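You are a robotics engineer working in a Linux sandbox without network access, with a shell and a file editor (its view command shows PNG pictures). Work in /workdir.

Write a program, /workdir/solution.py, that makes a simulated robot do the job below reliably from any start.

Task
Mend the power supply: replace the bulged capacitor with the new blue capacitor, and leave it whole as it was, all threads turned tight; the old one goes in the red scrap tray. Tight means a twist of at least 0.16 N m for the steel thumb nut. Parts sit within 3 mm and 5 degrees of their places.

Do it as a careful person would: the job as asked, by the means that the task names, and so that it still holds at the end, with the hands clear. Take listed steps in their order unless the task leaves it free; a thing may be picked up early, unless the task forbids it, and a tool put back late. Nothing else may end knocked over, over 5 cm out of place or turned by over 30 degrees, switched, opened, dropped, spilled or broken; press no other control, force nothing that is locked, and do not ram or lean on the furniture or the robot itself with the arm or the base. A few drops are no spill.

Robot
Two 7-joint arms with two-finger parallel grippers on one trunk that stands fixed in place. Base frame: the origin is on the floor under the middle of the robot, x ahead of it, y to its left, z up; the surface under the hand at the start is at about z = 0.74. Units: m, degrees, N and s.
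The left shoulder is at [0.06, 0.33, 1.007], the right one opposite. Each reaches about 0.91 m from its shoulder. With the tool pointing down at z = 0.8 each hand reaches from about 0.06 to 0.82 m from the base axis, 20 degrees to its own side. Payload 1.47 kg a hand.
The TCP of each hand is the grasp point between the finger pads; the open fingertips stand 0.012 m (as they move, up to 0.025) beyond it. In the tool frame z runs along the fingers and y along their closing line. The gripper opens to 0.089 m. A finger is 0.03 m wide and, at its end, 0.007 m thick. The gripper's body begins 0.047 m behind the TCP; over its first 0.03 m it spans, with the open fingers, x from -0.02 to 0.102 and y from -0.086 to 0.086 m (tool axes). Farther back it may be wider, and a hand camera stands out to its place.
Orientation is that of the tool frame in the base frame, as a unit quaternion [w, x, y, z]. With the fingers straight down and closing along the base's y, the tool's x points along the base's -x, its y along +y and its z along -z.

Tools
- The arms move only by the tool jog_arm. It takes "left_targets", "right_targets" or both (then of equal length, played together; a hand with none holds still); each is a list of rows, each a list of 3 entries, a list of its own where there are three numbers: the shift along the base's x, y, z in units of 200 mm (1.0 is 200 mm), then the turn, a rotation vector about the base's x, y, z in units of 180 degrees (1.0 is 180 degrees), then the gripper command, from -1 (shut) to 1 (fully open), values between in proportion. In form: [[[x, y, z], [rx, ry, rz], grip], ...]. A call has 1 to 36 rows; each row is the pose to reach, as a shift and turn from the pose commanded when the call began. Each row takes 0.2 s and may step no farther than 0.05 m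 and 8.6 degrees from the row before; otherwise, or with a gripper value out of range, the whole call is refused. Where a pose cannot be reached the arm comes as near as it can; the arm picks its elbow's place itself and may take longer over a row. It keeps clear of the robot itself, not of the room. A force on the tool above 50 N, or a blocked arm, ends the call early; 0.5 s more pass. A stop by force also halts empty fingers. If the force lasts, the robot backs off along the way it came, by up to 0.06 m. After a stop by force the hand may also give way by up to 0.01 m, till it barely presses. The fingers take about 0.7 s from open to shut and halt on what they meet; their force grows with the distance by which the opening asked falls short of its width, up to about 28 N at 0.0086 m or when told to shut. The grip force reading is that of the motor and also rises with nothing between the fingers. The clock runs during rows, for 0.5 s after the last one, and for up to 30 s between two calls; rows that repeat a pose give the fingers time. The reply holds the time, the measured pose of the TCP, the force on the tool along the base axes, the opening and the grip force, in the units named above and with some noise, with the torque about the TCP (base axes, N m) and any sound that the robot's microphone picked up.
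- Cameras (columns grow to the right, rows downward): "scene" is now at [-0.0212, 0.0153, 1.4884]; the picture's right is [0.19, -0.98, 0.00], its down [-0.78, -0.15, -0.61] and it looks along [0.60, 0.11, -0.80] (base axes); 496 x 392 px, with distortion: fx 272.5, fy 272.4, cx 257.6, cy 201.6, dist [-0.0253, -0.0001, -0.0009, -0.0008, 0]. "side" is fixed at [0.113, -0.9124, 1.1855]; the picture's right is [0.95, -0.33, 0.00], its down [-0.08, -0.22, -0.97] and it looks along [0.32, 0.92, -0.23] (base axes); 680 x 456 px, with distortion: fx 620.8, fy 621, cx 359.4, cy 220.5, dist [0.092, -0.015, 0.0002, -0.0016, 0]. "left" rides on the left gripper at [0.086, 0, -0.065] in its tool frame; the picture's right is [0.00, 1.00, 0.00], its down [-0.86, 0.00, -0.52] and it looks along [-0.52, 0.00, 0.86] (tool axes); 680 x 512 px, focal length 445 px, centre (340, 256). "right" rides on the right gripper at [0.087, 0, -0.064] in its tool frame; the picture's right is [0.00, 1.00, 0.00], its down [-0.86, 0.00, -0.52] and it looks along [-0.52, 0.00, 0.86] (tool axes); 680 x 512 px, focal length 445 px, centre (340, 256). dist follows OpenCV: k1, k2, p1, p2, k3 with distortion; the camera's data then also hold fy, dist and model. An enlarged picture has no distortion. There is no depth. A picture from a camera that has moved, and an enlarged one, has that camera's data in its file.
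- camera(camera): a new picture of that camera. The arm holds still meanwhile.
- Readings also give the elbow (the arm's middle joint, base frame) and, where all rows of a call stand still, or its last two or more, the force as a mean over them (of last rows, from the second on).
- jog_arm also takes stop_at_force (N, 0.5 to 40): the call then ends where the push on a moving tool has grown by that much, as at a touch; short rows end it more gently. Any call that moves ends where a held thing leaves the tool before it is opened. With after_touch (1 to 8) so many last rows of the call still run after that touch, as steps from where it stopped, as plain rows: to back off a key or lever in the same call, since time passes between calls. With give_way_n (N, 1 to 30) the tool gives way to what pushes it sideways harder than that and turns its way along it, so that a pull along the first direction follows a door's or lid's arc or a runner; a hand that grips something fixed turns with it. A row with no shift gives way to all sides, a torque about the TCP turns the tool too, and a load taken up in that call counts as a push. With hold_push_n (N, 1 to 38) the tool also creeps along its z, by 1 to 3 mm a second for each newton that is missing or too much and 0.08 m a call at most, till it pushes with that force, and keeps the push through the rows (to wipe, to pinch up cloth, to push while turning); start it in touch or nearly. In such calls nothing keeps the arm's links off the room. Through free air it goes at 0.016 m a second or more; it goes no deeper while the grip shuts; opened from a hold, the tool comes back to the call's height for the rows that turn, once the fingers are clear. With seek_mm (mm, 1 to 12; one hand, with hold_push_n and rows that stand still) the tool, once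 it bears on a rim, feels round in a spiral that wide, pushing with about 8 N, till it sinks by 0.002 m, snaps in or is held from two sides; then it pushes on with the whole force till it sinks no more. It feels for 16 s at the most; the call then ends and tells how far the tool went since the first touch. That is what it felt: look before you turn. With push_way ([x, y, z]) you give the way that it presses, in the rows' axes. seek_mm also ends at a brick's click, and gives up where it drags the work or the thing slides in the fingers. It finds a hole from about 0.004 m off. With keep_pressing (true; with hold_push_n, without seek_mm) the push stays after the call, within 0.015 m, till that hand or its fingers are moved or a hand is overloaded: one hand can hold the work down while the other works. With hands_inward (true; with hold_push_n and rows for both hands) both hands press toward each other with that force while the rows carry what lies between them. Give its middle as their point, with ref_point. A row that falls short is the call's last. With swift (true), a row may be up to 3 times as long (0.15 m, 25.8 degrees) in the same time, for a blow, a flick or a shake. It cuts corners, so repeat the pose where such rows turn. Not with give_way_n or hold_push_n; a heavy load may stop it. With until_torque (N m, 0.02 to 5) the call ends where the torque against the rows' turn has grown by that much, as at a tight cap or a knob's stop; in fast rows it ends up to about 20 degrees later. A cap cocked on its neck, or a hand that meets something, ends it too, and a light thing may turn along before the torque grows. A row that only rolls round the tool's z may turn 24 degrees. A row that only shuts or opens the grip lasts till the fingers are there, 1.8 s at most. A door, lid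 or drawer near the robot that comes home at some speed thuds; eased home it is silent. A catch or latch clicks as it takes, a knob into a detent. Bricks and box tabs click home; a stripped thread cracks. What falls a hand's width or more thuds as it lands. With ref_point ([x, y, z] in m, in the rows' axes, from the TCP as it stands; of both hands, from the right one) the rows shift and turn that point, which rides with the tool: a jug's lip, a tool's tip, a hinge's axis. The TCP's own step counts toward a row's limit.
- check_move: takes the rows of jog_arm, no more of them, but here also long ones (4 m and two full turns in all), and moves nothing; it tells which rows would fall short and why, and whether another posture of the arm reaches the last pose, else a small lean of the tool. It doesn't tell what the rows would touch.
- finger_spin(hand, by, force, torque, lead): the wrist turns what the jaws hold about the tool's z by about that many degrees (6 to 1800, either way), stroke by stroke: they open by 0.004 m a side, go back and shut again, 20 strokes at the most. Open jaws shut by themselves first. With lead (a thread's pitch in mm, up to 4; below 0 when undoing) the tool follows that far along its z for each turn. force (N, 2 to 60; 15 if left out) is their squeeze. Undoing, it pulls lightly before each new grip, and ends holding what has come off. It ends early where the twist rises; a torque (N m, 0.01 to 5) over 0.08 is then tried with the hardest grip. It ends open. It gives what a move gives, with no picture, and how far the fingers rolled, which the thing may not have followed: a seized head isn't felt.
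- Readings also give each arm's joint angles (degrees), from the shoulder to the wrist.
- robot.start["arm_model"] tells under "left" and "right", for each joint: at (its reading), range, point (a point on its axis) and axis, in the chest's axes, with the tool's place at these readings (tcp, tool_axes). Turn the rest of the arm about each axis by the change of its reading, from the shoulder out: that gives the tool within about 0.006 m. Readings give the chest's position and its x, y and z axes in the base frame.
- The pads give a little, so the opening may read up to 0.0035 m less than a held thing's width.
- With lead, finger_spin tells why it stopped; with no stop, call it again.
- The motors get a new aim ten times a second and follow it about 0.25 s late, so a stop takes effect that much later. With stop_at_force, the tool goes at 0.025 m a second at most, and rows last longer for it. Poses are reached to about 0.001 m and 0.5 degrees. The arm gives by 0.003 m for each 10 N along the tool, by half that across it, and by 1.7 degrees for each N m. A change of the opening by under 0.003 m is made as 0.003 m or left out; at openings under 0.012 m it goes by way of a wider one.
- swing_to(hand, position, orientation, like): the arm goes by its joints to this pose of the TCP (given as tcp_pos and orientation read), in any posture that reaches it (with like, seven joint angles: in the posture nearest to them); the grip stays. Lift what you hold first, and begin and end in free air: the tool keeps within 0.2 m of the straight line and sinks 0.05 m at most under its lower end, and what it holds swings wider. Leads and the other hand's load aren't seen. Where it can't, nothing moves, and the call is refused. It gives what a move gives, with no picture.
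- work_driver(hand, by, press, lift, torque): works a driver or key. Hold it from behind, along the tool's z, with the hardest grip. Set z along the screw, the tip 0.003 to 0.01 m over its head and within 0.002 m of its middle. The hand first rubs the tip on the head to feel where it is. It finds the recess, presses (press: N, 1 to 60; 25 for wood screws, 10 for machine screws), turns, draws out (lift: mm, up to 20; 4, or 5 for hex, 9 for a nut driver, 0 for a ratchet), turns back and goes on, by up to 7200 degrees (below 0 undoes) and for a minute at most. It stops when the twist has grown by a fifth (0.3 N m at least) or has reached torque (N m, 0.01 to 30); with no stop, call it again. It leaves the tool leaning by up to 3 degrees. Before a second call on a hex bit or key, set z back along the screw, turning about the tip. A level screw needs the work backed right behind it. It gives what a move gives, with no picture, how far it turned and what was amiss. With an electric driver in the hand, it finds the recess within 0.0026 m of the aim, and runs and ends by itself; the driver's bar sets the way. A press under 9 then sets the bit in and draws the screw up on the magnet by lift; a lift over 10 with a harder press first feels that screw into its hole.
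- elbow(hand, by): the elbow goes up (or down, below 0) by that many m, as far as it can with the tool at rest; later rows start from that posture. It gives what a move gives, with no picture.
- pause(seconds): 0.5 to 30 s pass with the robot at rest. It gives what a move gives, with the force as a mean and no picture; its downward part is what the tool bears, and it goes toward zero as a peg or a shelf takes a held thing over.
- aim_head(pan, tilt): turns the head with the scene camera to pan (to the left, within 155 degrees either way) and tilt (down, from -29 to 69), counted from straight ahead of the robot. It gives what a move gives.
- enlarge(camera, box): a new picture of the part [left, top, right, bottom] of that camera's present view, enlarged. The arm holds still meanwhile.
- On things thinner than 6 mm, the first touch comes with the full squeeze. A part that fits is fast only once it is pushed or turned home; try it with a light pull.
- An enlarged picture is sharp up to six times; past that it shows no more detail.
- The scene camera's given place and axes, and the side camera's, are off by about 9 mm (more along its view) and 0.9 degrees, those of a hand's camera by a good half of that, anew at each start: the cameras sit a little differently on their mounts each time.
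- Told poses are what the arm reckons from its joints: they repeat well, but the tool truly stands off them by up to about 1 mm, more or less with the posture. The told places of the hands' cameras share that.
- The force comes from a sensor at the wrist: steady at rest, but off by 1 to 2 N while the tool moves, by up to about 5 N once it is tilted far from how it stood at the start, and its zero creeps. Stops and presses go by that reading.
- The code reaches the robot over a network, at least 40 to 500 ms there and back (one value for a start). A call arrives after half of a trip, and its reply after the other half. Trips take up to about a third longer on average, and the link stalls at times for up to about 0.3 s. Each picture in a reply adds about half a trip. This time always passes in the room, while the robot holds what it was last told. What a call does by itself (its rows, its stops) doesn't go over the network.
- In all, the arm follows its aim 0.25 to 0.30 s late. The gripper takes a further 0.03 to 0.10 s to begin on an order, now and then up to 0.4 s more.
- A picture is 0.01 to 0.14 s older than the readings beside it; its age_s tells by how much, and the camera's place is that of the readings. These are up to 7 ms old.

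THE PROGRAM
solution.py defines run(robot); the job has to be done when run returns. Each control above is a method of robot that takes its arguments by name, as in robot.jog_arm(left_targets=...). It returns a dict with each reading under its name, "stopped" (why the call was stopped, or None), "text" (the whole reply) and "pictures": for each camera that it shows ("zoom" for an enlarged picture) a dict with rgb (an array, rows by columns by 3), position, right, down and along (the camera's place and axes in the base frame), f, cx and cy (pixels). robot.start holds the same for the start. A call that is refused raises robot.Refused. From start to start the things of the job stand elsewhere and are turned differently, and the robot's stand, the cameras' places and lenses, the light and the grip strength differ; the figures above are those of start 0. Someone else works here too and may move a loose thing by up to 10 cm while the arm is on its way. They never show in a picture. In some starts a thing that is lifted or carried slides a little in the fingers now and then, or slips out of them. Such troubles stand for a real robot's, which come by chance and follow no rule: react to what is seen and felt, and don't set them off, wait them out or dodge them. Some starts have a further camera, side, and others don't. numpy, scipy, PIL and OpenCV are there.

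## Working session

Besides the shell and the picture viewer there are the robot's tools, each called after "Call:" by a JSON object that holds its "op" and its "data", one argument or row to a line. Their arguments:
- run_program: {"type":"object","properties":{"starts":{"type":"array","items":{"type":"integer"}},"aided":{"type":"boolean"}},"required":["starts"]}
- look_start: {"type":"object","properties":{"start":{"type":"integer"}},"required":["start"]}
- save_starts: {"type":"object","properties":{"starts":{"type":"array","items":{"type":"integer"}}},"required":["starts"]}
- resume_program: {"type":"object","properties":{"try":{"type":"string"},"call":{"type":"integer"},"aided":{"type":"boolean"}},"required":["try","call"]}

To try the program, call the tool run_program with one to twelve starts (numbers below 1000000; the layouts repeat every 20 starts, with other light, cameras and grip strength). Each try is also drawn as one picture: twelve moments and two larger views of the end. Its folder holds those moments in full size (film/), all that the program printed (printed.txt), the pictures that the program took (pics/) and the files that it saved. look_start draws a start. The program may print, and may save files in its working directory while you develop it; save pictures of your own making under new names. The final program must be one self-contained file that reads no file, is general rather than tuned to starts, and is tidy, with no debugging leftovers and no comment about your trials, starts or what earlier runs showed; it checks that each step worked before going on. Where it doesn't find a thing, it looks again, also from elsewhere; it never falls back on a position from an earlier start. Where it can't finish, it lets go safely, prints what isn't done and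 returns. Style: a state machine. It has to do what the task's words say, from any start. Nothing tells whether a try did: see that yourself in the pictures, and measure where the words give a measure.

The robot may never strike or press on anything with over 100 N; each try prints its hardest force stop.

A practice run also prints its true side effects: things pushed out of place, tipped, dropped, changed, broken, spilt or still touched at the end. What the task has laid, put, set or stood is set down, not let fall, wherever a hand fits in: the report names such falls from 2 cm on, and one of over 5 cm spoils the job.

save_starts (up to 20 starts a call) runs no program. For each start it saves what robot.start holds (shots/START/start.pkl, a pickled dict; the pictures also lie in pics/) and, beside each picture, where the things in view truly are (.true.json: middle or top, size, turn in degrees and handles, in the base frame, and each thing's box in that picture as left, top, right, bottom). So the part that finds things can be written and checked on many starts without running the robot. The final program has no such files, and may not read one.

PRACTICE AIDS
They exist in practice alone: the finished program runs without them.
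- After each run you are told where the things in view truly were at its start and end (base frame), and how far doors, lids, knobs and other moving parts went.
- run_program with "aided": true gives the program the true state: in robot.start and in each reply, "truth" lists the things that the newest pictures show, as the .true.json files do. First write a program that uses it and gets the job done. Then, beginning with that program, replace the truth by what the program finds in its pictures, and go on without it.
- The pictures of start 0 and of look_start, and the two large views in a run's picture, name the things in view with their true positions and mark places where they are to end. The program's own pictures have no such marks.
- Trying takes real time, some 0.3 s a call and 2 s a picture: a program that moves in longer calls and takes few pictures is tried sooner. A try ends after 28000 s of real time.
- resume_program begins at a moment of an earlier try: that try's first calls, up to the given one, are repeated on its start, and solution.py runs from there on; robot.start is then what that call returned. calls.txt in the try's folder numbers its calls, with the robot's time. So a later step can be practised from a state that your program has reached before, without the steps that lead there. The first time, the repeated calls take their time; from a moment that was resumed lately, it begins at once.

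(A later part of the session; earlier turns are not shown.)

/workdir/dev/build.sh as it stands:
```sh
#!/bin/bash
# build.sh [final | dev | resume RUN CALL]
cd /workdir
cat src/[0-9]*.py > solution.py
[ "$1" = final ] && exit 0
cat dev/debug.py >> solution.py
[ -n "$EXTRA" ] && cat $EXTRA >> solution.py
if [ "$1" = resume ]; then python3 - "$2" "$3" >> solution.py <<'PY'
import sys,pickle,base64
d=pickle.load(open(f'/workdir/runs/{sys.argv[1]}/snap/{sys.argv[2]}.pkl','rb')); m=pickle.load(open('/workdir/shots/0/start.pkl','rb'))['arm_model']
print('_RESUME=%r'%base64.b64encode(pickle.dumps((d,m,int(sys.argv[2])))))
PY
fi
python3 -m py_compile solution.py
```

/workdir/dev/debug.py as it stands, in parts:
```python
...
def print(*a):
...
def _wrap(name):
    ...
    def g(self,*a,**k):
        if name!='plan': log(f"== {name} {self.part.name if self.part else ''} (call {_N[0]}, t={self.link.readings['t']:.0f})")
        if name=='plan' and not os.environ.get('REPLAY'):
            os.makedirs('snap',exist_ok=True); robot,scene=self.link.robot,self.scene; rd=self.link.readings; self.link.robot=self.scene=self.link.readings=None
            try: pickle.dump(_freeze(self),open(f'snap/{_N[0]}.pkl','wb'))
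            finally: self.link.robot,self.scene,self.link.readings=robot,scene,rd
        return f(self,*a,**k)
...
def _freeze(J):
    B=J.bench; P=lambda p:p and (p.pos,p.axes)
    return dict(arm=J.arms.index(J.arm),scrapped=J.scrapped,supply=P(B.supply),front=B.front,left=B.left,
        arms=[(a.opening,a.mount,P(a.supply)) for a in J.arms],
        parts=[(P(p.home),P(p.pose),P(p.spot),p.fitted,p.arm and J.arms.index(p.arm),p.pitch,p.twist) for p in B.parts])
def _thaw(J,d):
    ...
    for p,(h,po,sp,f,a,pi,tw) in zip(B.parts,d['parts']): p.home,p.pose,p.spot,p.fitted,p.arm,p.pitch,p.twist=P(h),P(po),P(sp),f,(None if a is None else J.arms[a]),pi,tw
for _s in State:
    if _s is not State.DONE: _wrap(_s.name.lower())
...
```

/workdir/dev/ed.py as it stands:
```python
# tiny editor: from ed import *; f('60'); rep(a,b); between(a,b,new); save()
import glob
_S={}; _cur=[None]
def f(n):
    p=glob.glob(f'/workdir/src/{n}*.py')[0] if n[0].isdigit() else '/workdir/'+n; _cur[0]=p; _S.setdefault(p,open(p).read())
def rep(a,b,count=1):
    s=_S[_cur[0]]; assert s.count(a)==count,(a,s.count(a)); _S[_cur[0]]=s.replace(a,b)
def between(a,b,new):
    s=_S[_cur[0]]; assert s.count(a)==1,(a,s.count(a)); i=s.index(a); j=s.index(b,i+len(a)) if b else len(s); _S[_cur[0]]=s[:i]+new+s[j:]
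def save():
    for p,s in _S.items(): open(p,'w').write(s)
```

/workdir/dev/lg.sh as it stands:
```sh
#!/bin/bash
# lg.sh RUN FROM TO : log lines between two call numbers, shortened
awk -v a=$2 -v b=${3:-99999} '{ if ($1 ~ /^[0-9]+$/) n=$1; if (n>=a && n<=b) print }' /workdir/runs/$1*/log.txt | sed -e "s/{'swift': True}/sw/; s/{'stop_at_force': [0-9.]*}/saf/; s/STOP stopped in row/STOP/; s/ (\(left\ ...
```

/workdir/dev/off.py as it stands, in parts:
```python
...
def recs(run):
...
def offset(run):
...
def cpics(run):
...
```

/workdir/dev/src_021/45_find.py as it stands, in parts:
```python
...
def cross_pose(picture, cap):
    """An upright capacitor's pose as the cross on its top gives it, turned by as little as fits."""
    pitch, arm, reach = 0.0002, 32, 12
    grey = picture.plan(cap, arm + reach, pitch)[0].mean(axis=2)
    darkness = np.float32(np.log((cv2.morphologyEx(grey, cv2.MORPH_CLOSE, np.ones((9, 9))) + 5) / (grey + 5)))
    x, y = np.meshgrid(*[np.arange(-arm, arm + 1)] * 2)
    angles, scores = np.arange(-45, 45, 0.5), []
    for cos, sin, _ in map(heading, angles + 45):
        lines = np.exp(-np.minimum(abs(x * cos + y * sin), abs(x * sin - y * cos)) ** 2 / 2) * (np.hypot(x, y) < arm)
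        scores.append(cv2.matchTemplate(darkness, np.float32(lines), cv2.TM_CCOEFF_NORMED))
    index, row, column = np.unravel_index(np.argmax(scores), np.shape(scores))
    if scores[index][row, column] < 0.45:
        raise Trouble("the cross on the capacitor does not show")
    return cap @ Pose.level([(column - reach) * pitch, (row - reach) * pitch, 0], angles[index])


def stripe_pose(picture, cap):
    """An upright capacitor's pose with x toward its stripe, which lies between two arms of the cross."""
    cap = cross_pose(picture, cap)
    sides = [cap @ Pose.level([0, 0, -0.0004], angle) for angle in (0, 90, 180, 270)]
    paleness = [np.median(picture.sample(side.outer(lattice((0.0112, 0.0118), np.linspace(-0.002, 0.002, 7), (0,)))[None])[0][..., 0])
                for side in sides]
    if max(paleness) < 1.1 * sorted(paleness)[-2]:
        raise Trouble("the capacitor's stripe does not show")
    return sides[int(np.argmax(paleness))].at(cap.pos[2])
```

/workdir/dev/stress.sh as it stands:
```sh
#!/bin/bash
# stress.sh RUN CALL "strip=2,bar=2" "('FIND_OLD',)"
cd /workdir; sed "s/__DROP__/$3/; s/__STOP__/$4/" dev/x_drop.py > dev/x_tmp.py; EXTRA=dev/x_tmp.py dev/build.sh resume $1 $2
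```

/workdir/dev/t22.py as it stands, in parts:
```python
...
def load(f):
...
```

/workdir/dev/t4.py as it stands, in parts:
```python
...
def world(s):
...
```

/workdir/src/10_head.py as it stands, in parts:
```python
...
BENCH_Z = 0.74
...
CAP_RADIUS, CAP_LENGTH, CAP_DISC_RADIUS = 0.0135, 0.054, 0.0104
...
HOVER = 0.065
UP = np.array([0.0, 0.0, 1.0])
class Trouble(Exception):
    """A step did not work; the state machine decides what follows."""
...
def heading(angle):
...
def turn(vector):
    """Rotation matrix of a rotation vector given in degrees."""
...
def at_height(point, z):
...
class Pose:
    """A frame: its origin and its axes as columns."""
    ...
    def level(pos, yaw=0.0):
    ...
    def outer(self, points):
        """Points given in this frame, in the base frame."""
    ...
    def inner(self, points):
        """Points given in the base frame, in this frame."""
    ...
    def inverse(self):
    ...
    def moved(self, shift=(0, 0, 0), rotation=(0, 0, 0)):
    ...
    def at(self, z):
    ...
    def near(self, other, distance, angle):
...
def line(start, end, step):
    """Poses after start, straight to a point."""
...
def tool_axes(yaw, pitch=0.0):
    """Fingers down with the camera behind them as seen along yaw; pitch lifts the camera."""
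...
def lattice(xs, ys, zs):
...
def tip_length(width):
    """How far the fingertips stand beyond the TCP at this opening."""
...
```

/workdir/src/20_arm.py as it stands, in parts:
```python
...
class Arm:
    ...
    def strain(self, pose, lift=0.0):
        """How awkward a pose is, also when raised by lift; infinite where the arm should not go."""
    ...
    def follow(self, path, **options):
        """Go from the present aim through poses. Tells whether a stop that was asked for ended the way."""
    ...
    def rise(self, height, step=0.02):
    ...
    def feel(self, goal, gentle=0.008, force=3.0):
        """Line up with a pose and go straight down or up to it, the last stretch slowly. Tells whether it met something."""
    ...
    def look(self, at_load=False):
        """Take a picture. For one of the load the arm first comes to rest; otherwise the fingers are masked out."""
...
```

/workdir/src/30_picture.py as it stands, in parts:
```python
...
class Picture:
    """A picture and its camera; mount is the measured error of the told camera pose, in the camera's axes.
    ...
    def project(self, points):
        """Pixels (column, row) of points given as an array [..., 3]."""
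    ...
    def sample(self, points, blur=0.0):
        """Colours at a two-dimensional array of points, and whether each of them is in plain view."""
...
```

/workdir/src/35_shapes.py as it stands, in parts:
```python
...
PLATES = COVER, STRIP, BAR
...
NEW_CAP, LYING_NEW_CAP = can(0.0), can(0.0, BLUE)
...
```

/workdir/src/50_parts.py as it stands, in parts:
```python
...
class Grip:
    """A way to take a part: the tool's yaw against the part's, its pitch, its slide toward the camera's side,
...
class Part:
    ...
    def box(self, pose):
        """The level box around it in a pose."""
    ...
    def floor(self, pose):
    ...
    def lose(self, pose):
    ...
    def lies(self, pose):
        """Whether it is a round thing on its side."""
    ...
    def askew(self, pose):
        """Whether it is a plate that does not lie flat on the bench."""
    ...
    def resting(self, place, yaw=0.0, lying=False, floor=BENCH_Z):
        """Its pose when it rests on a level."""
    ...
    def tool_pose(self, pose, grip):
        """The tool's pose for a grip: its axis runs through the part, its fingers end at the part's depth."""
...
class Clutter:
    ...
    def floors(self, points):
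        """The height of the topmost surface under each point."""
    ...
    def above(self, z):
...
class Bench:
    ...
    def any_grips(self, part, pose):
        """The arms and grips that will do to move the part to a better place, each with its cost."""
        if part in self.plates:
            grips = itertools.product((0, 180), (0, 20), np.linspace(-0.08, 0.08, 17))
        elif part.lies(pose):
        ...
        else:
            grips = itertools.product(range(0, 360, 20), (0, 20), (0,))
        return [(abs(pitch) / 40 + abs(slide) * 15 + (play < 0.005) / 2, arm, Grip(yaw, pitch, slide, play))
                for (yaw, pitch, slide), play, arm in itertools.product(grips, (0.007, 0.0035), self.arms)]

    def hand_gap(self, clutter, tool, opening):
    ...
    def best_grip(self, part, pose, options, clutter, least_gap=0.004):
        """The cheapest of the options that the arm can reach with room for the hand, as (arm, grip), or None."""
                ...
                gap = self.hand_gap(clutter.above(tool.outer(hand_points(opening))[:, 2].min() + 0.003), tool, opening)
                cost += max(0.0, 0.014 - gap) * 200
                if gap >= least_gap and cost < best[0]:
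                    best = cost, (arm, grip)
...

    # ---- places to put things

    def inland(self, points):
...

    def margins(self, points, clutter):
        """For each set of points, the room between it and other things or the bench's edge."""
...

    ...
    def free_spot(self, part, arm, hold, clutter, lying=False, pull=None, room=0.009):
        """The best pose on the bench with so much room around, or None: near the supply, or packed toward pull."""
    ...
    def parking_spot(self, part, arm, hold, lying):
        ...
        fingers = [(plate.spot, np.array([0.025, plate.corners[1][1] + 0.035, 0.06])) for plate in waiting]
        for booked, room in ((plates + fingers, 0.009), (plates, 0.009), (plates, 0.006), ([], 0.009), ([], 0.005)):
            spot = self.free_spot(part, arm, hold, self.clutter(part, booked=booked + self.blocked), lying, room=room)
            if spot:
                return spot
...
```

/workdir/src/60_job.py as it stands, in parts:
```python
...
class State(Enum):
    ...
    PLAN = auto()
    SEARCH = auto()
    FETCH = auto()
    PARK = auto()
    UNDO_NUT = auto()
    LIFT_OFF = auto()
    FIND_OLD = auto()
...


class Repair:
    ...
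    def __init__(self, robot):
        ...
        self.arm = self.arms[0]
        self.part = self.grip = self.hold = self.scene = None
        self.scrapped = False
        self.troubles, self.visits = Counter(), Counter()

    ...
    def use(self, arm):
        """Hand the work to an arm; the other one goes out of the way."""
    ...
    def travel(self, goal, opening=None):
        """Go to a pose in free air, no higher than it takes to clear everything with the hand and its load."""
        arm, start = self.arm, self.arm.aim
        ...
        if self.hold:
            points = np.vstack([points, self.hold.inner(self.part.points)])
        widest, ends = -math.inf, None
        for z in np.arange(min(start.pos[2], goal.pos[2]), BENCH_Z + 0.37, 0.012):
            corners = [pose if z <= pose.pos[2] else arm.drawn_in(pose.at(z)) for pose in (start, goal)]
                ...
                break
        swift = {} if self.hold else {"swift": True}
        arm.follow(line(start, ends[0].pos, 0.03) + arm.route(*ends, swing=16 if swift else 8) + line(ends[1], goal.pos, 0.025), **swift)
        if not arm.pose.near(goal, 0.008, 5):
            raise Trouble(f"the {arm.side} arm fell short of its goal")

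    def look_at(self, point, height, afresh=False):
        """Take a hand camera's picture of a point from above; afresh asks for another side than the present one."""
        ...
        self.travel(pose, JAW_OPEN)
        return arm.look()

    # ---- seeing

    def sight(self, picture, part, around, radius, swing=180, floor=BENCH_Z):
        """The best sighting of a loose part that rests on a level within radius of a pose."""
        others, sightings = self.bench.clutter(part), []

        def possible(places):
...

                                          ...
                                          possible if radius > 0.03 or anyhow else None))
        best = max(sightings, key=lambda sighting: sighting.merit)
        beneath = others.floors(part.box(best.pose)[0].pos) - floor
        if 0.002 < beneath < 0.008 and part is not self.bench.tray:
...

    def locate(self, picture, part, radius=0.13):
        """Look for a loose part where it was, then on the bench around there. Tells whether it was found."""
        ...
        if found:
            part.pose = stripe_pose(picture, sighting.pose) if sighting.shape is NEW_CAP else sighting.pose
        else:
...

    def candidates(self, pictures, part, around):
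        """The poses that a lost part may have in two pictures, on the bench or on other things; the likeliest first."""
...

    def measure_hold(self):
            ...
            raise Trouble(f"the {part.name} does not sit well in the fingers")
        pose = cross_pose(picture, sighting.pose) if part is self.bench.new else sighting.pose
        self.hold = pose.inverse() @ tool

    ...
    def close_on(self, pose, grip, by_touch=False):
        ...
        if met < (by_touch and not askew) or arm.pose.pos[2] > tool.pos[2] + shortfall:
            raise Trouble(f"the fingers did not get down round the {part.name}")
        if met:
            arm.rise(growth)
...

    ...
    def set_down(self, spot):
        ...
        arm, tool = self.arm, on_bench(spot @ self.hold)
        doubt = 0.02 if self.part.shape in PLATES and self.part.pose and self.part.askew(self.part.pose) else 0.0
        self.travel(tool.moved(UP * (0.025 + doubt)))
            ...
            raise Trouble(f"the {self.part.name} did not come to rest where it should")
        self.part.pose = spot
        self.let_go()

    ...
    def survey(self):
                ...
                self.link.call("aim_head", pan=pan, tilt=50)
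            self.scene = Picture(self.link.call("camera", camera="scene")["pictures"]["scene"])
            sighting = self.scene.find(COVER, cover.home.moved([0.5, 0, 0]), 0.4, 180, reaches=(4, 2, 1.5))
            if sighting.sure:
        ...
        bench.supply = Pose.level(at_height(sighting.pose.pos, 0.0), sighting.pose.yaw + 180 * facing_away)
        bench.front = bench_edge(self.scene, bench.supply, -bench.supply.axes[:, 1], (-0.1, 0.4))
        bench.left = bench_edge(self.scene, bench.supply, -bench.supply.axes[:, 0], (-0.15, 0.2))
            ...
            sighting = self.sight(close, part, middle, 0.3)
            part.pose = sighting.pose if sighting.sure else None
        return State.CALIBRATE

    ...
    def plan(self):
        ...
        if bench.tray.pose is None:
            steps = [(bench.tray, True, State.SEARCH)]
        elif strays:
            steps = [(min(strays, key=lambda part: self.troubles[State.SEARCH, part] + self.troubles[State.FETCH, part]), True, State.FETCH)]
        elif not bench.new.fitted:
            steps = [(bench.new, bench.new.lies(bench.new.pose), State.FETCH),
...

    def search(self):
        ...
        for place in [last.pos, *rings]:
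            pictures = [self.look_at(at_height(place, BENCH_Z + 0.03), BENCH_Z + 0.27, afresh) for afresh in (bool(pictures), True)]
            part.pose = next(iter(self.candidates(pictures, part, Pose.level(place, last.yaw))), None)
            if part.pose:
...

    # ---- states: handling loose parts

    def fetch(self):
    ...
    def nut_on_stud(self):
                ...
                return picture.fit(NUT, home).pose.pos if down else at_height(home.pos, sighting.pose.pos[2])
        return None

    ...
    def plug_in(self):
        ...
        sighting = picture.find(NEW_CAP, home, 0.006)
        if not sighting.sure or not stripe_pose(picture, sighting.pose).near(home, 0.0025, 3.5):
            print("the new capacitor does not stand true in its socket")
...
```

View /workdir/dev/v.png

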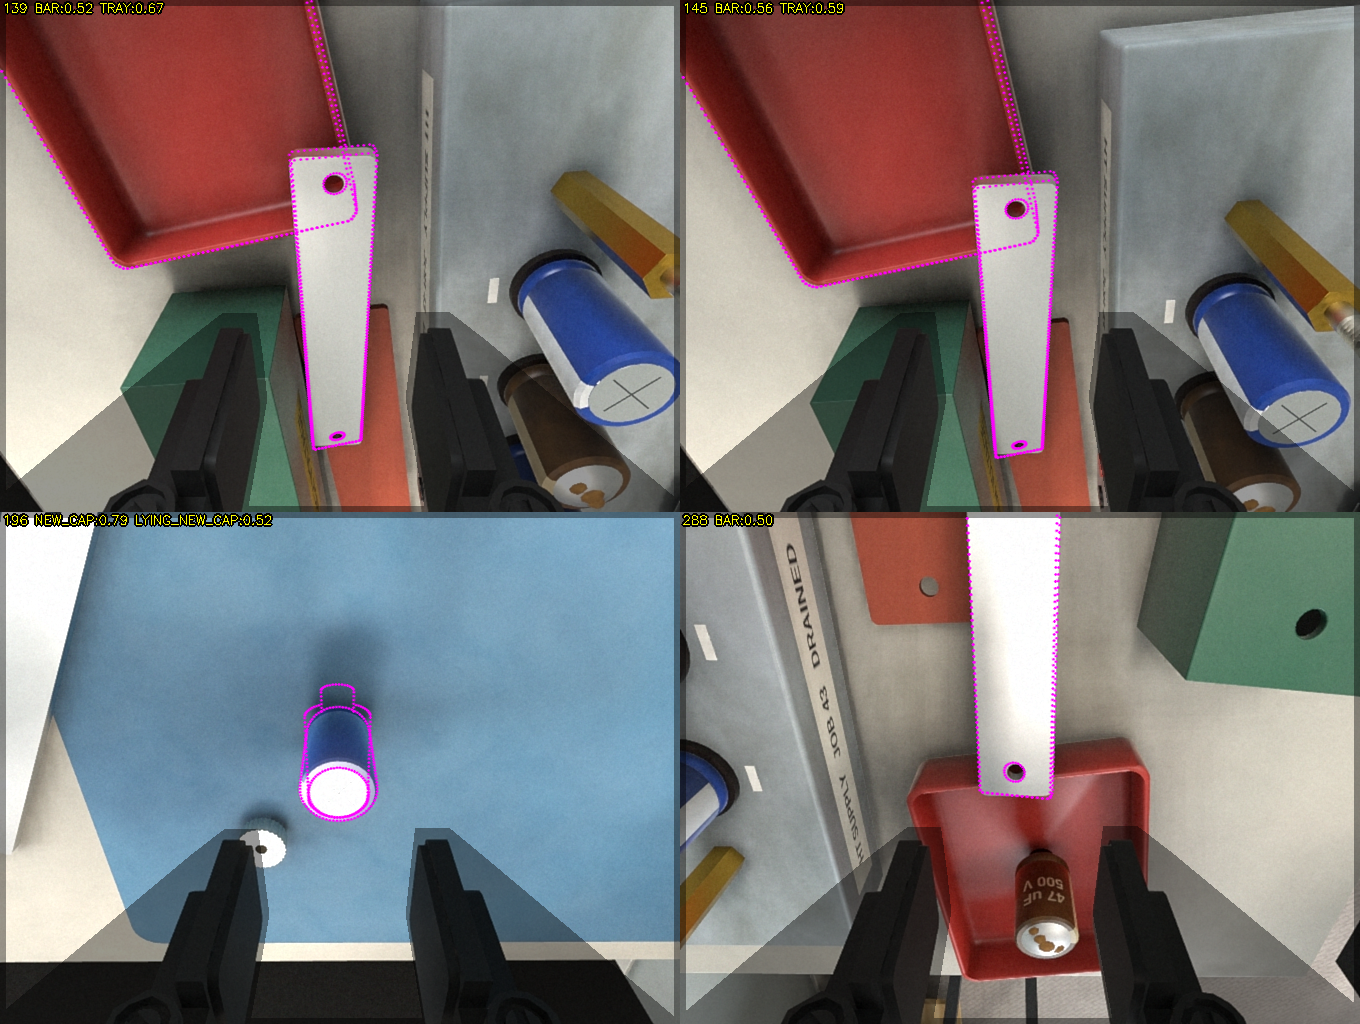

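```bash
cd /workdir; W=200 dev/lg.sh 029 194 208 | cut -c1-170; sed -n '/def fetch/,/def park/p' src/60_job.py
```

```text
 194 camera 'left'
 fit TRAY pic194 r=0.02 [0.4252 0.2874 0.768 ] d=[ 2.6 -0. 0. ] yaw=-81.83 sup=0.82 seen=1.00 tint=1.00 OK 0.1s
 fit OLD_CAP pic194 r=0.02 [0.4229 0.2877 0.798 ] d=[0.3 0.3 0. ] yaw=-170.00 sup=0.85 seen=1.00 tint=1.00 OK 0.1s
 fit LYING_OLD_CAP pic194 r=0.07 [0.4157 0.3134 0.7575] d=[-6.9 26. 0. ] yaw=-163.25 sup=0.47 seen=1.00 tint=0.49 no 0.7s
== fetch new capacitor (call 194, t=472)
 195 t=476.7 l n=13 d=[ -6.8 -511.8 -61. ] r=81.6 sw p=[ 0.4161 -0.225 0.8587] y=180.0 l=[-0.1 0.5] F=[0.3, 0.4, -0.5] Tz=-0.01 w=0.0413 g=0.0 J7=44 
 196 camera 'left'
 fit NEW_CAP pic196 r=0.02 [ 0.4167 -0.2266 0.794 ] d=[ 0.9 -1.5 0. ] yaw=89.88 sup=0.79 seen=1.00 tint=1.00 OK 0.1s
 fit LYING_NEW_CAP pic196 r=0.07 [ 0.3844 -0.2264 0.7535] d=[-31.5 -1.2 0. ] yaw=-90.08 sup=0.52 seen=1.00 tint=0.31 no 0.7s
PRINT fetch: the cross on the capacitor does not show
== recover new capacitor (call 196, t=477)
 197 t=478.8 l n=1 d=[0. 0. 0.] r=0.0 p=[ 0.4156 -0.2255 0.8586] y=-179.8 l=[-0.3 0.3] F=[-0.2, 0.2, -0.4] Tz=0.0 w=0.0528 g=0.0 J7=44 
 198 t=480.1 l n=3 d=[ 0. 0. 40.] r=0.0 p=[ 0.4159 -0.2255 0.8988] y=-179.8 l=[-0.3 0.3] F=[-0.2, -0.2, -0.5] Tz=-0.01 w=0.0528 g=0.1 J7=45 
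== fetch new capacitor (call 198, t=480)
 199 t=481.7 l n=1 d=[ -0.1 0.1 -39.9] r=0.2 sw p=[ 0.4159 -0.2264 0.86 ] y=179.7 l=[-0.3 -0.1] F=[0.1, 0.3, -0.4] Tz=0.0 w=0.0408 g=0.0 J7=44 
 200 camera 'left'
 fit NEW_CAP pic200 r=0.02 [ 0.4167 -0.2264 0.794 ] d=[ 0.9 -1.3 0. ] yaw=89.88 sup=0.72 seen=1.00 tint=1.00 OK 0.1s
 fit LYING_NEW_CAP pic200 r=0.07 [ 0.3827 -0.2268 0.7535] d=[-33.1 -1.7 0. ] yaw=-86.86 sup=0.48 seen=1.00 tint=0.32 no 0.7s
PRINT fetch: the cross on the capacitor does not show
== recover new capacitor (call 200, t=482)
 201 t=484.7 l n=1 d=[0. 0. 0.] r=0.0 p=[ 0.4157 -0.2251 0.859 ] y=179.7 l=[-0.3 -0.1] F=[0.2, 0.1, -0.9] Tz=-0.01 w=0.0528 g=0.1 J7=44 
 202 t=485.9 l n=3 d=[ 0. 0. 40.] r=0.0 p=[ 0.4157 -0.2253 0.8994] y=179.7 l=[-0.3 -0.1] F=[-0.1, 0.1, -0.3] Tz=0.0 w=0.0528 g=0.0 J7=44 
== fetch new capacitor (call 202, t=486)
 203 t=487.1 l n=2 d=[ 0. 0.2 -40.3] r=0.2 sw p=[ 0.4154 -0.2256 0.8588] y=-179.9 l=[-0.2 -0.1] F=[-0.4, -0.4, 0.0] Tz=0.0 w=0.0408 g=0.0 J7=44 
 204 camera 'left'
 fit NEW_CAP pic204 r=0.02 [ 0.4169 -0.2259 0.794 ] d=[ 1.1 -0.8 0. ] yaw=89.88 sup=0.89 seen=1.00 tint=1.00 OK 0.1s
 fit LYING_NEW_CAP pic204 r=0.07 [ 0.3848 -0.2266 0.7535] d=[-31. -1.5 0. ] yaw=-88.35 sup=0.57 seen=1.00 tint=0.31 OK 0.6s
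 205 t=492.6 l n=11 d=[ 1.1 -0.9 -65. ] r=1.0 saf p=[ 0.4166 -0.2257 0.7932] y=-179.0 l=[-0.2 -0.1] F=[0.0, 0.0, -0.4] Tz=0.0 w=0.0408 g=0.1 J7=44 
 206 t=493.7 l n=1 d=[0. 0. 0.] r=0.0 p=[ 0.4166 -0.2256 0.7932] y=-179.0 l=[-0.1 -0.1] F=[-0.1, 0.1, -0.2] Tz=0.0 w=0.0269 g=28.1 J7=44 
 207 t=495.1 l n=4 d=[ 0. 0. 30.] r=0.0 p=[ 0.4162 -0.2263 0.823 ] y=-179.0 l=[-0.1 -0.1] F=[-0.1, 0.1, -0.9] Tz=0.0 w=0.0269 g=27.9 J7=44 
== plug_in new capacitor (call 207, t=495)
 208 t=499.5 l n=18 d=[129. 390.4 75.6] r=89.1 p=[0.5455 0.1646 0.8989] y=-89.8 l=[-0.1 -0.1] F=[-0.2, 0.3, -0.6] Tz=0.0 w=0.0269 g=27.8 J7=89 
    def fetch(self):
        """Take a part from the bench, with the grip for its next step if there is room and reach for that."""
        part, bench = self.part, self.bench
        if part.pose is None:
            return State.SEARCH
        useful = None
        for looks in range(5):
            clutter = bench.clutter(part)
            options = [] if part.astray else bench.useful_grips(part, part.pose)
            useful = bench.best_grip(part, part.pose, options, clutter, 0.0 if useful else 0.004)
            choice = useful or bench.best_grip(part, part.pose, bench.any_grips(part, part.pose), clutter, -0.003)
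            if choice is None:
                if part is bench.old and bench.in_tray(part):
                    return State.CHECK_TRAY
                if not self.locate(self.look_at(part.pose.pos, BENCH_Z + 0.2, afresh=True), part):
                    return State.SEARCH
                raise Trouble(f"no hand can get at the {part.name}")
            arm, grip = choice
            hover = part.tool_pose(part.pose, grip).moved(UP * HOVER)
            opening = part.width(part.pose, grip) + 2 * grip.play
            if looks and arm is self.arm and arm.pose.near(hover, 0.015, 12) and opening == arm.opening:
                break
            self.use(arm)
            self.travel(hover, opening)
            picture = arm.look()
            if not self.locate(picture, part):
                return State.SEARCH
            for other in (bench.tray, bench.block):
                if other.pose and flat_distance(other.pose.pos, part.pose.pos) < 0.13:
                    sighting = self.sight(picture, other, other.pose, 0.015, 6)
                    other.pose = sighting.pose if sighting.merit > 0.7 else other.pose
        else:
            raise Trouble(f"the {part.name} does not keep its place")
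        self.close_on(part.pose, grip, by_touch=part.lies(part.pose) or part.height < 0.01)
        arm.rise(0.03, 0.01)
        if part is bench.old:
            return State.SCRAP_OLD
        if not useful or part.lies(part.pose) or not (part is bench.new or bench.new.fitted):
            return State.PARK
        return State.PLUG_IN if part is bench.new else State.START_NUT if part.shape is NUT else State.PUT_ON

    def park(self):
```

```bash
cd /workdir/dev; cat > t25.py <<'E'
from t22 import *
out=[]
for run in sorted(glob.glob('/workdir/runs/02[1289]_*')):
    P=cpics(run); R=recs(run); o=offset(run)
    for n,name,eye,axes,pos,ax,merit,seen in load(run+'/fits.pkl'):
        if name!='NEW_CAP' or merit<.5 or n not in P or P[n][2] not in('left','right') or R[n-o-2][0]=='pause': continue
        pic=P[n][0]
        try: cap=cross_pose(pic,Pose(pos,ax))
        except Trouble: out.append(f'{run[-10:]}:{n} X'); continue
        sides=[cap @ Pose.level([0,0,-0.0004],a) for a in (0,90,180,270)]
        p=sorted(np.median(pic.sample(s.outer(lattice((0.0112,0.0118),np.linspace(-0.002,0.002,7),(0,)))[None])[0][...,0]) for s in sides)
        out.append(f'{run[-10:]}:{n} {p[0]:.0f},{p[2]:.0f},{p[3]:.0f}')
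print(' | '.join(out))
E
python3 t25.py
```

```text
021_start0:144 89,138,254 | 021_start0:163 49,57,202 | 021_start2:200 39,43,214 | 021_start2:220 38,47,217 | 021_start3:156 89,131,236 | 021_start3:176 40,45,210 | 021_start4:160 34,48,158 | 021_start4:179 48,76,196 | 021_start5:161 44,58,208 | 021_start5:164 55,84,206 | 021_start5:167 108,164,254 | 021_start5:170 52,85,201 | 021_start5:173 101,146,249 | 021_start5:178 50,80,197 | 021_start5:181 95,138,226 | 021_start5:201 46,57,233 | 021_start6:33 X | 021_start7:151 61,83,210 | 021_start7:170 51,66,212 | 022_start0:142 144,183,247 | 022_start0:162 49,59,205 | 022_start2:262 37,46,191 | 022_start2:282 39,46,220 | 028_start2:223 36,47,194 | 028_start2:243 42,49,220 | 029_start0:196 X | 029_start0:200 X | 029_start0:204 162,207,254 | 029_start0:222 67,73,255
```

```bash
cd /workdir; PYTHONPATH=dev python3 - <<'E'
from ed import *
f('45')
rep('''    """An upright capacitor's pose as the cross on its top gives it, turned by as little as fits."""''','''    """An upright capacitor's pose as the cross on its top gives it, turned by as little as fits; None in glare."""''')
rep('''        raise Trouble("the cross on the capacitor does not show")''','''        return None''')
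rep('''between two arms of the cross."""
    cap = cross_pose(picture, cap)
''','''between two arms of the cross; None in glare."""
    cap = cross_pose(picture, cap)
    if cap is None:
        return None
''')
rep('''    if max(paleness) < 1.1 * sorted(paleness)[-2]:
        raise Trouble("the capacitor's stripe does not show")
    return sides[int(np.argmax(paleness))].at(cap.pos[2])''','''    return sides[int(np.argmax(paleness))].at(cap.pos[2]) if max(paleness) > 1.5 * sorted(paleness)[-2] else None''')
f('50')
rep("                cost += max(0.0, 0.014 - gap) * 200\n","                cost += max(0.0, 0.014 - gap) * 150 + 4 * math.exp(-max(gap, -0.01) / 0.0025)\n")
rep("abs(slide) * 15 + (play < 0.005) / 2, arm","abs(slide) * 10 + (slide / 0.06) ** 4 + (play < 0.005), arm")
rep('''    # ---- places to put things
''','''    def best_drag(self, part):
        """How to slide a hemmed-in part to where a hand can get at it: (arm, tool pose on its top, shift), or None."""
        pose, clutter = part.pose, self.clutter(part)
        around, middle = clutter.above(part.floor(pose) + 0.003), pose.outer([0, 0, -part.height / 2])
        summit = middle + UP * CAP_RADIUS if part.lies(pose) else pose.pos
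        tops = [summit + pose.axes[:, 0] * slide for slide in ((0, 0.03, -0.03, 0.06, -0.06) if part.shape in PLATES else (0,))]
        tools = [Pose(top + UP * tip_length(0.0), tool_axes(pose.yaw + yaw)) for top in tops for yaw in (0, 90, 180, 270)]
        tightest = min(self.margins(pose.outer(part.points), around), 0.002) - 0.002
        for distance, angle in itertools.product((0.02, 0.04, 0.07, 0.1), range(0, 360, 30)):
            way = np.outer(np.linspace(0, distance, 6), heading(pose.yaw + angle))
            if (self.margins(pose.outer(part.points) + way[:, None], around).min() < tightest
                    or clutter.floors(middle + way[-1]) < clutter.floors(middle) - 0.03
                    or not self.best_grip(part, pose.moved(way[-1]), self.any_grips(part, pose), clutter, 0.006)):
                continue
            for tool, arm in itertools.product(tools, self.arms):
                if all(arm.strain(tool.moved(shift), HOVER) < 2 and self.hand_gap(clutter, tool.moved(shift), 0.0) > 0.002 for shift in way):
                    return arm, tool, way[-1]
        return None

    # ---- places to put things
''')
rep('''        for booked, room in ((plates + fingers, 0.009), (plates, 0.009), (plates, 0.006), ([], 0.009), ([], 0.005)):
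            spot = self.free_spot(part, arm, hold, self.clutter(part, booked=booked + self.blocked), lying, room=room)
''','''        for booked, room in ((plates + fingers, 0.009), (plates, 0.009), (plates, 0.006), ([], 0.009), ([], 0.005)):
            spot = self.free_spot(part, arm, hold, self.clutter(part, booked=booked + self.blocked), lying, room=room)
''')
f('60')
rep('''    SEARCH = auto()
    FETCH = auto()
''','''    SEARCH = auto()
    REVIEW = auto()
    FETCH = auto()
    DRAG_OUT = auto()
''')
rep("        self.part = self.grip = self.hold = self.scene = None\n","        self.part = self.grip = self.hold = self.bump = None\n")
rep("self.scene = Picture(","scene = Picture(")
rep("self.scene.","scene.",3)
rep("(self.scene,","(scene,",2)
rep('''            points = np.vstack([points, self.hold.inner(self.part.points)])
''','''            droops = (0, 30, 60) if abs(self.grip.slide) > 0.035 else (0,)
            load = self.hold.inner(self.part.points) - UP * tip_length(arm.width)
            points = np.vstack([points, *(load @ turn([0, -droop * np.sign(self.grip.slide), 0]) + UP * tip_length(arm.width) for droop in droops)])
        lowest = min(start.pos[2], goal.pos[2])
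''')
rep("np.arange(min(start.pos[2], goal.pos[2]), BENCH_Z + 0.37, 0.012)","np.arange(max(lowest, BENCH_Z + 0.09), BENCH_Z + 0.37, 0.012)")
rep('''        """Go to a pose in free air, no higher than it takes to clear everything with the hand and its load."""''','''        """Go to a pose in free air, high enough to clear everything with the hand and its load, even if that droops."""''')
rep('''        return arm.look()

    # ---- seeing
''','''        return arm.look()

    def look_round(self, place, afresh=False):
        """Two wide pictures of a place from different sides."""
        return [self.look_at(at_height(place, BENCH_Z + 0.03), BENCH_Z + 0.27, afresh) for afresh in (afresh, True)]

    # ---- seeing
''')
rep('''        best = max(sightings, key=lambda sighting: sighting.merit)
        beneath''','''        best = max(sightings, key=lambda sighting: sighting.merit + 0.08 * (part.lies(sighting.pose) == part.lies(around)))
        beneath''')
rep("part.pose = stripe_pose(picture, sighting.pose) if sighting.shape is NEW_CAP else sighting.pose","part.pose = sighting.pose")
rep('''    def candidates(self,''','''    def keep_track(self, picture, radius):
        """Follow up the other loose things in a picture, as far as it shows them well."""
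        for other in self.bench.parts:
            if other is self.part or other.astray and other is not self.bench.old or other.fitted or other.pose is None:
                continue
            pixel = picture.project(other.pose.pos)
            if all(-60 < pixel) and all(pixel < np.add(picture.rgb.shape[1::-1], 60)):
                picture.screen = self.bench.clutter(other)
                sighting = self.sight(picture, other, other.pose, 0.015, 8, other.floor(other.pose))
                if sighting.merit < 0.55 and radius:
                    sighting = self.sight(picture, other, other.pose, radius)
                other.pose = sighting.pose if sighting.merit > 0.7 and sighting.seen > 0.5 else other.pose
        picture.screen = None

    def facing_stripe(self, picture, cap):
        """An upright capacitor's pose with x toward its stripe; where its top glares, from another side."""
        for further in range(4):
            pose = stripe_pose(picture, cap)
            if pose:
                return pose
            picture = self.look_at(cap.pos, cap.pos[2] + 0.065 + 0.012 * further, afresh=True)
        raise Trouble("the capacitor's stripe does not show")

    def candidates(self,''')
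rep("        pose = cross_pose(picture, sighting.pose) if part is self.bench.new else sighting.pose\n","        pose = part is self.bench.new and cross_pose(picture, sighting.pose) or sighting.pose\n")
between("        doubt = 0.02 if","        self.part.pose = spot",'''        doubt = 0.02 if self.part.pose and self.part.askew(self.part.pose) else 0.0
        self.bench.blocked.append(self.part.box(spot))
        self.travel(tool.moved(UP * 0.045))
        met = arm.feel(tool.moved(-UP * (0.008 + doubt / 2)), gentle=0.014 + 1.5 * doubt)
        if not met or arm.pose.pos[2] > tool.pos[2] + max(self.part.depth - 0.005, 0.004) + doubt:
            self.bump = spot
            raise Trouble(f"the {self.part.name} did not come to rest where it should")
        self.bench.blocked.pop()
''')
rep('''            raise Trouble(f"the fingers did not get down round the {part.name}")
''','''            self.bump = pose
            raise Trouble(f"the fingers did not get down round the {part.name}")
''')
rep('''            raise Trouble(f"the {arm.side} arm fell short of its goal")
''','''            raise Trouble(f"the {arm.side} arm fell short of its goal")
        self.bump = earlier_bump
''')
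rep('''        swift = {} if self.hold else {"swift": True}
''','''        swift, earlier_bump, self.bump = {} if self.hold else {"swift": True}, self.bump, goal
''')
rep('''            steps = [(bench.tray, True, State.SEARCH)]
''','''            steps = [(bench.tray, True, State.SEARCH)]
        elif self.bump:
            steps = [(None, True, State.REVIEW)]
''')
rep('''            pictures = [self.look_at(at_height(place, BENCH_Z + 0.03), BENCH_Z + 0.27, afresh) for afresh in (bool(pictures), True)]
''','''            pictures = self.look_round(place, afresh=bool(pictures))
            for picture in pictures:
                self.keep_track(picture, 0.0)
''')
rep('''    # ---- states: handling loose parts
''','''    def review(self):
        """The hand has met something unforeseen: see where the loose things lie now."""
        place, self.bump, self.bench.blocked = self.bump.pos, None, []
        for picture in self.look_round(place):
            self.keep_track(picture, 0.11)
        return State.PLAN

    # ---- states: handling loose parts
''')
between('''                if not self.locate(self.look_at(part.pose.pos, BENCH_Z + 0.2, afresh=True), part):''',"            arm, grip = choice",'''                return State.DRAG_OUT
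''')
between("            for other in (bench.tray, bench.block):\n                if other.pose and","        else:\n            raise Trouble(f\"the {part.name} does not keep",'''            self.keep_track(picture, 0.0)
            if part is bench.new and not part.lies(part.pose) and not (striped and striped.near(part.pose, 0.005, 5)):
                striped = part.pose = self.facing_stripe(picture, part.pose)
''')
rep("        useful = None\n","        useful = striped = None\n")
rep('''    def park(self):''','''    def drag_out(self):
        """Slide a part that no hand can get at into the open, with the shut fingertips pressed on its top."""
        part = self.part
        if not self.locate(self.look_at(part.pose.pos, max(BENCH_Z + 0.2, part.pose.pos[2] + 0.1), afresh=True), part):
            return State.SEARCH
        choice = self.bench.best_drag(part)
        if choice is None:
            raise Trouble(f"no hand can get at the {part.name}")
        arm, tool, shift = choice
        self.use(arm)
        self.travel(tool.moved(UP * HOVER), 0.0)
        if not arm.feel(tool.moved(-UP * 0.01), gentle=0.025) or arm.pose.pos[2] > tool.pos[2] + 0.015:
            raise Trouble(f"the fingertips did not find the top of the {part.name}")
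        arm.follow([arm.aim] * 4 + line(arm.aim, arm.aim.pos + shift * (1 + part.lies(part.pose)), 0.004),
                   hold_push_n=4, push_way=(-UP).tolist())
        arm.rise(0.03, 0.01)
        part.lose(part.pose.moved(shift))
        return State.SEARCH

    def park(self):''')
rep("not stripe_pose(picture, sighting.pose).near(home","not self.facing_stripe(picture, sighting.pose).near(home")
f('dev/debug.py')
rep("robot,scene=self.link.robot,self.scene; rd=self.link.readings; self.link.robot=self.scene=self.link.readings=None","robot=self.link.robot; rd=self.link.readings")
rep("finally: self.link.robot,self.scene,self.link.readings=robot,scene,rd","finally: pass")
rep("p.pitch,p.twist) for p in B.parts])","p.pitch,p.twist) for p in B.parts],last=[P(p.last) for p in B.parts])")
rep("for _s in State:","    for p,l in zip(B.parts,d.get('last',[])): p.last=P(l)\nfor _s in State:")
save()
E
cd dev; cat > t26.py <<'E'
from t21 import *
# droop sign check
B=t4.world(0); p=B.plates[2]; pose=p.resting([.5,0,0],0); g=Grip(0,0,.06); hold=pose.inverse()@p.tool_pose(pose,g); tool=pose@hold
load=hold.inner(p.points)-UP*tip_length(.028)
print(tool.outer(load@turn([0,-30*np.sign(g.slide),0])+UP*tip_length(.028))[[0,-1]], tool.pos)
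E
python3 t26.py; ./stress.sh 022_start0 105 "strip=4,bar=4" "('FIND_OLD',)"
```

```text
[[ 0.412  -0.014   0.7561]
 [ 0.5744  0.014   0.6693]] [0.44   0.     0.7654]
```

```bash
cd /workdir && ls && wc -l src/*.py
```

```text
__pycache__
dev
pics
runs
shots
solution.py
src
start0
  173 src/10_head.py
  179 src/20_arm.py
  254 src/30_picture.py
   27 src/35_shapes.py
   41 src/40_calib.py
   38 src/45_find.py
  368 src/50_parts.py
  758 src/60_job.py
 1838 total
```

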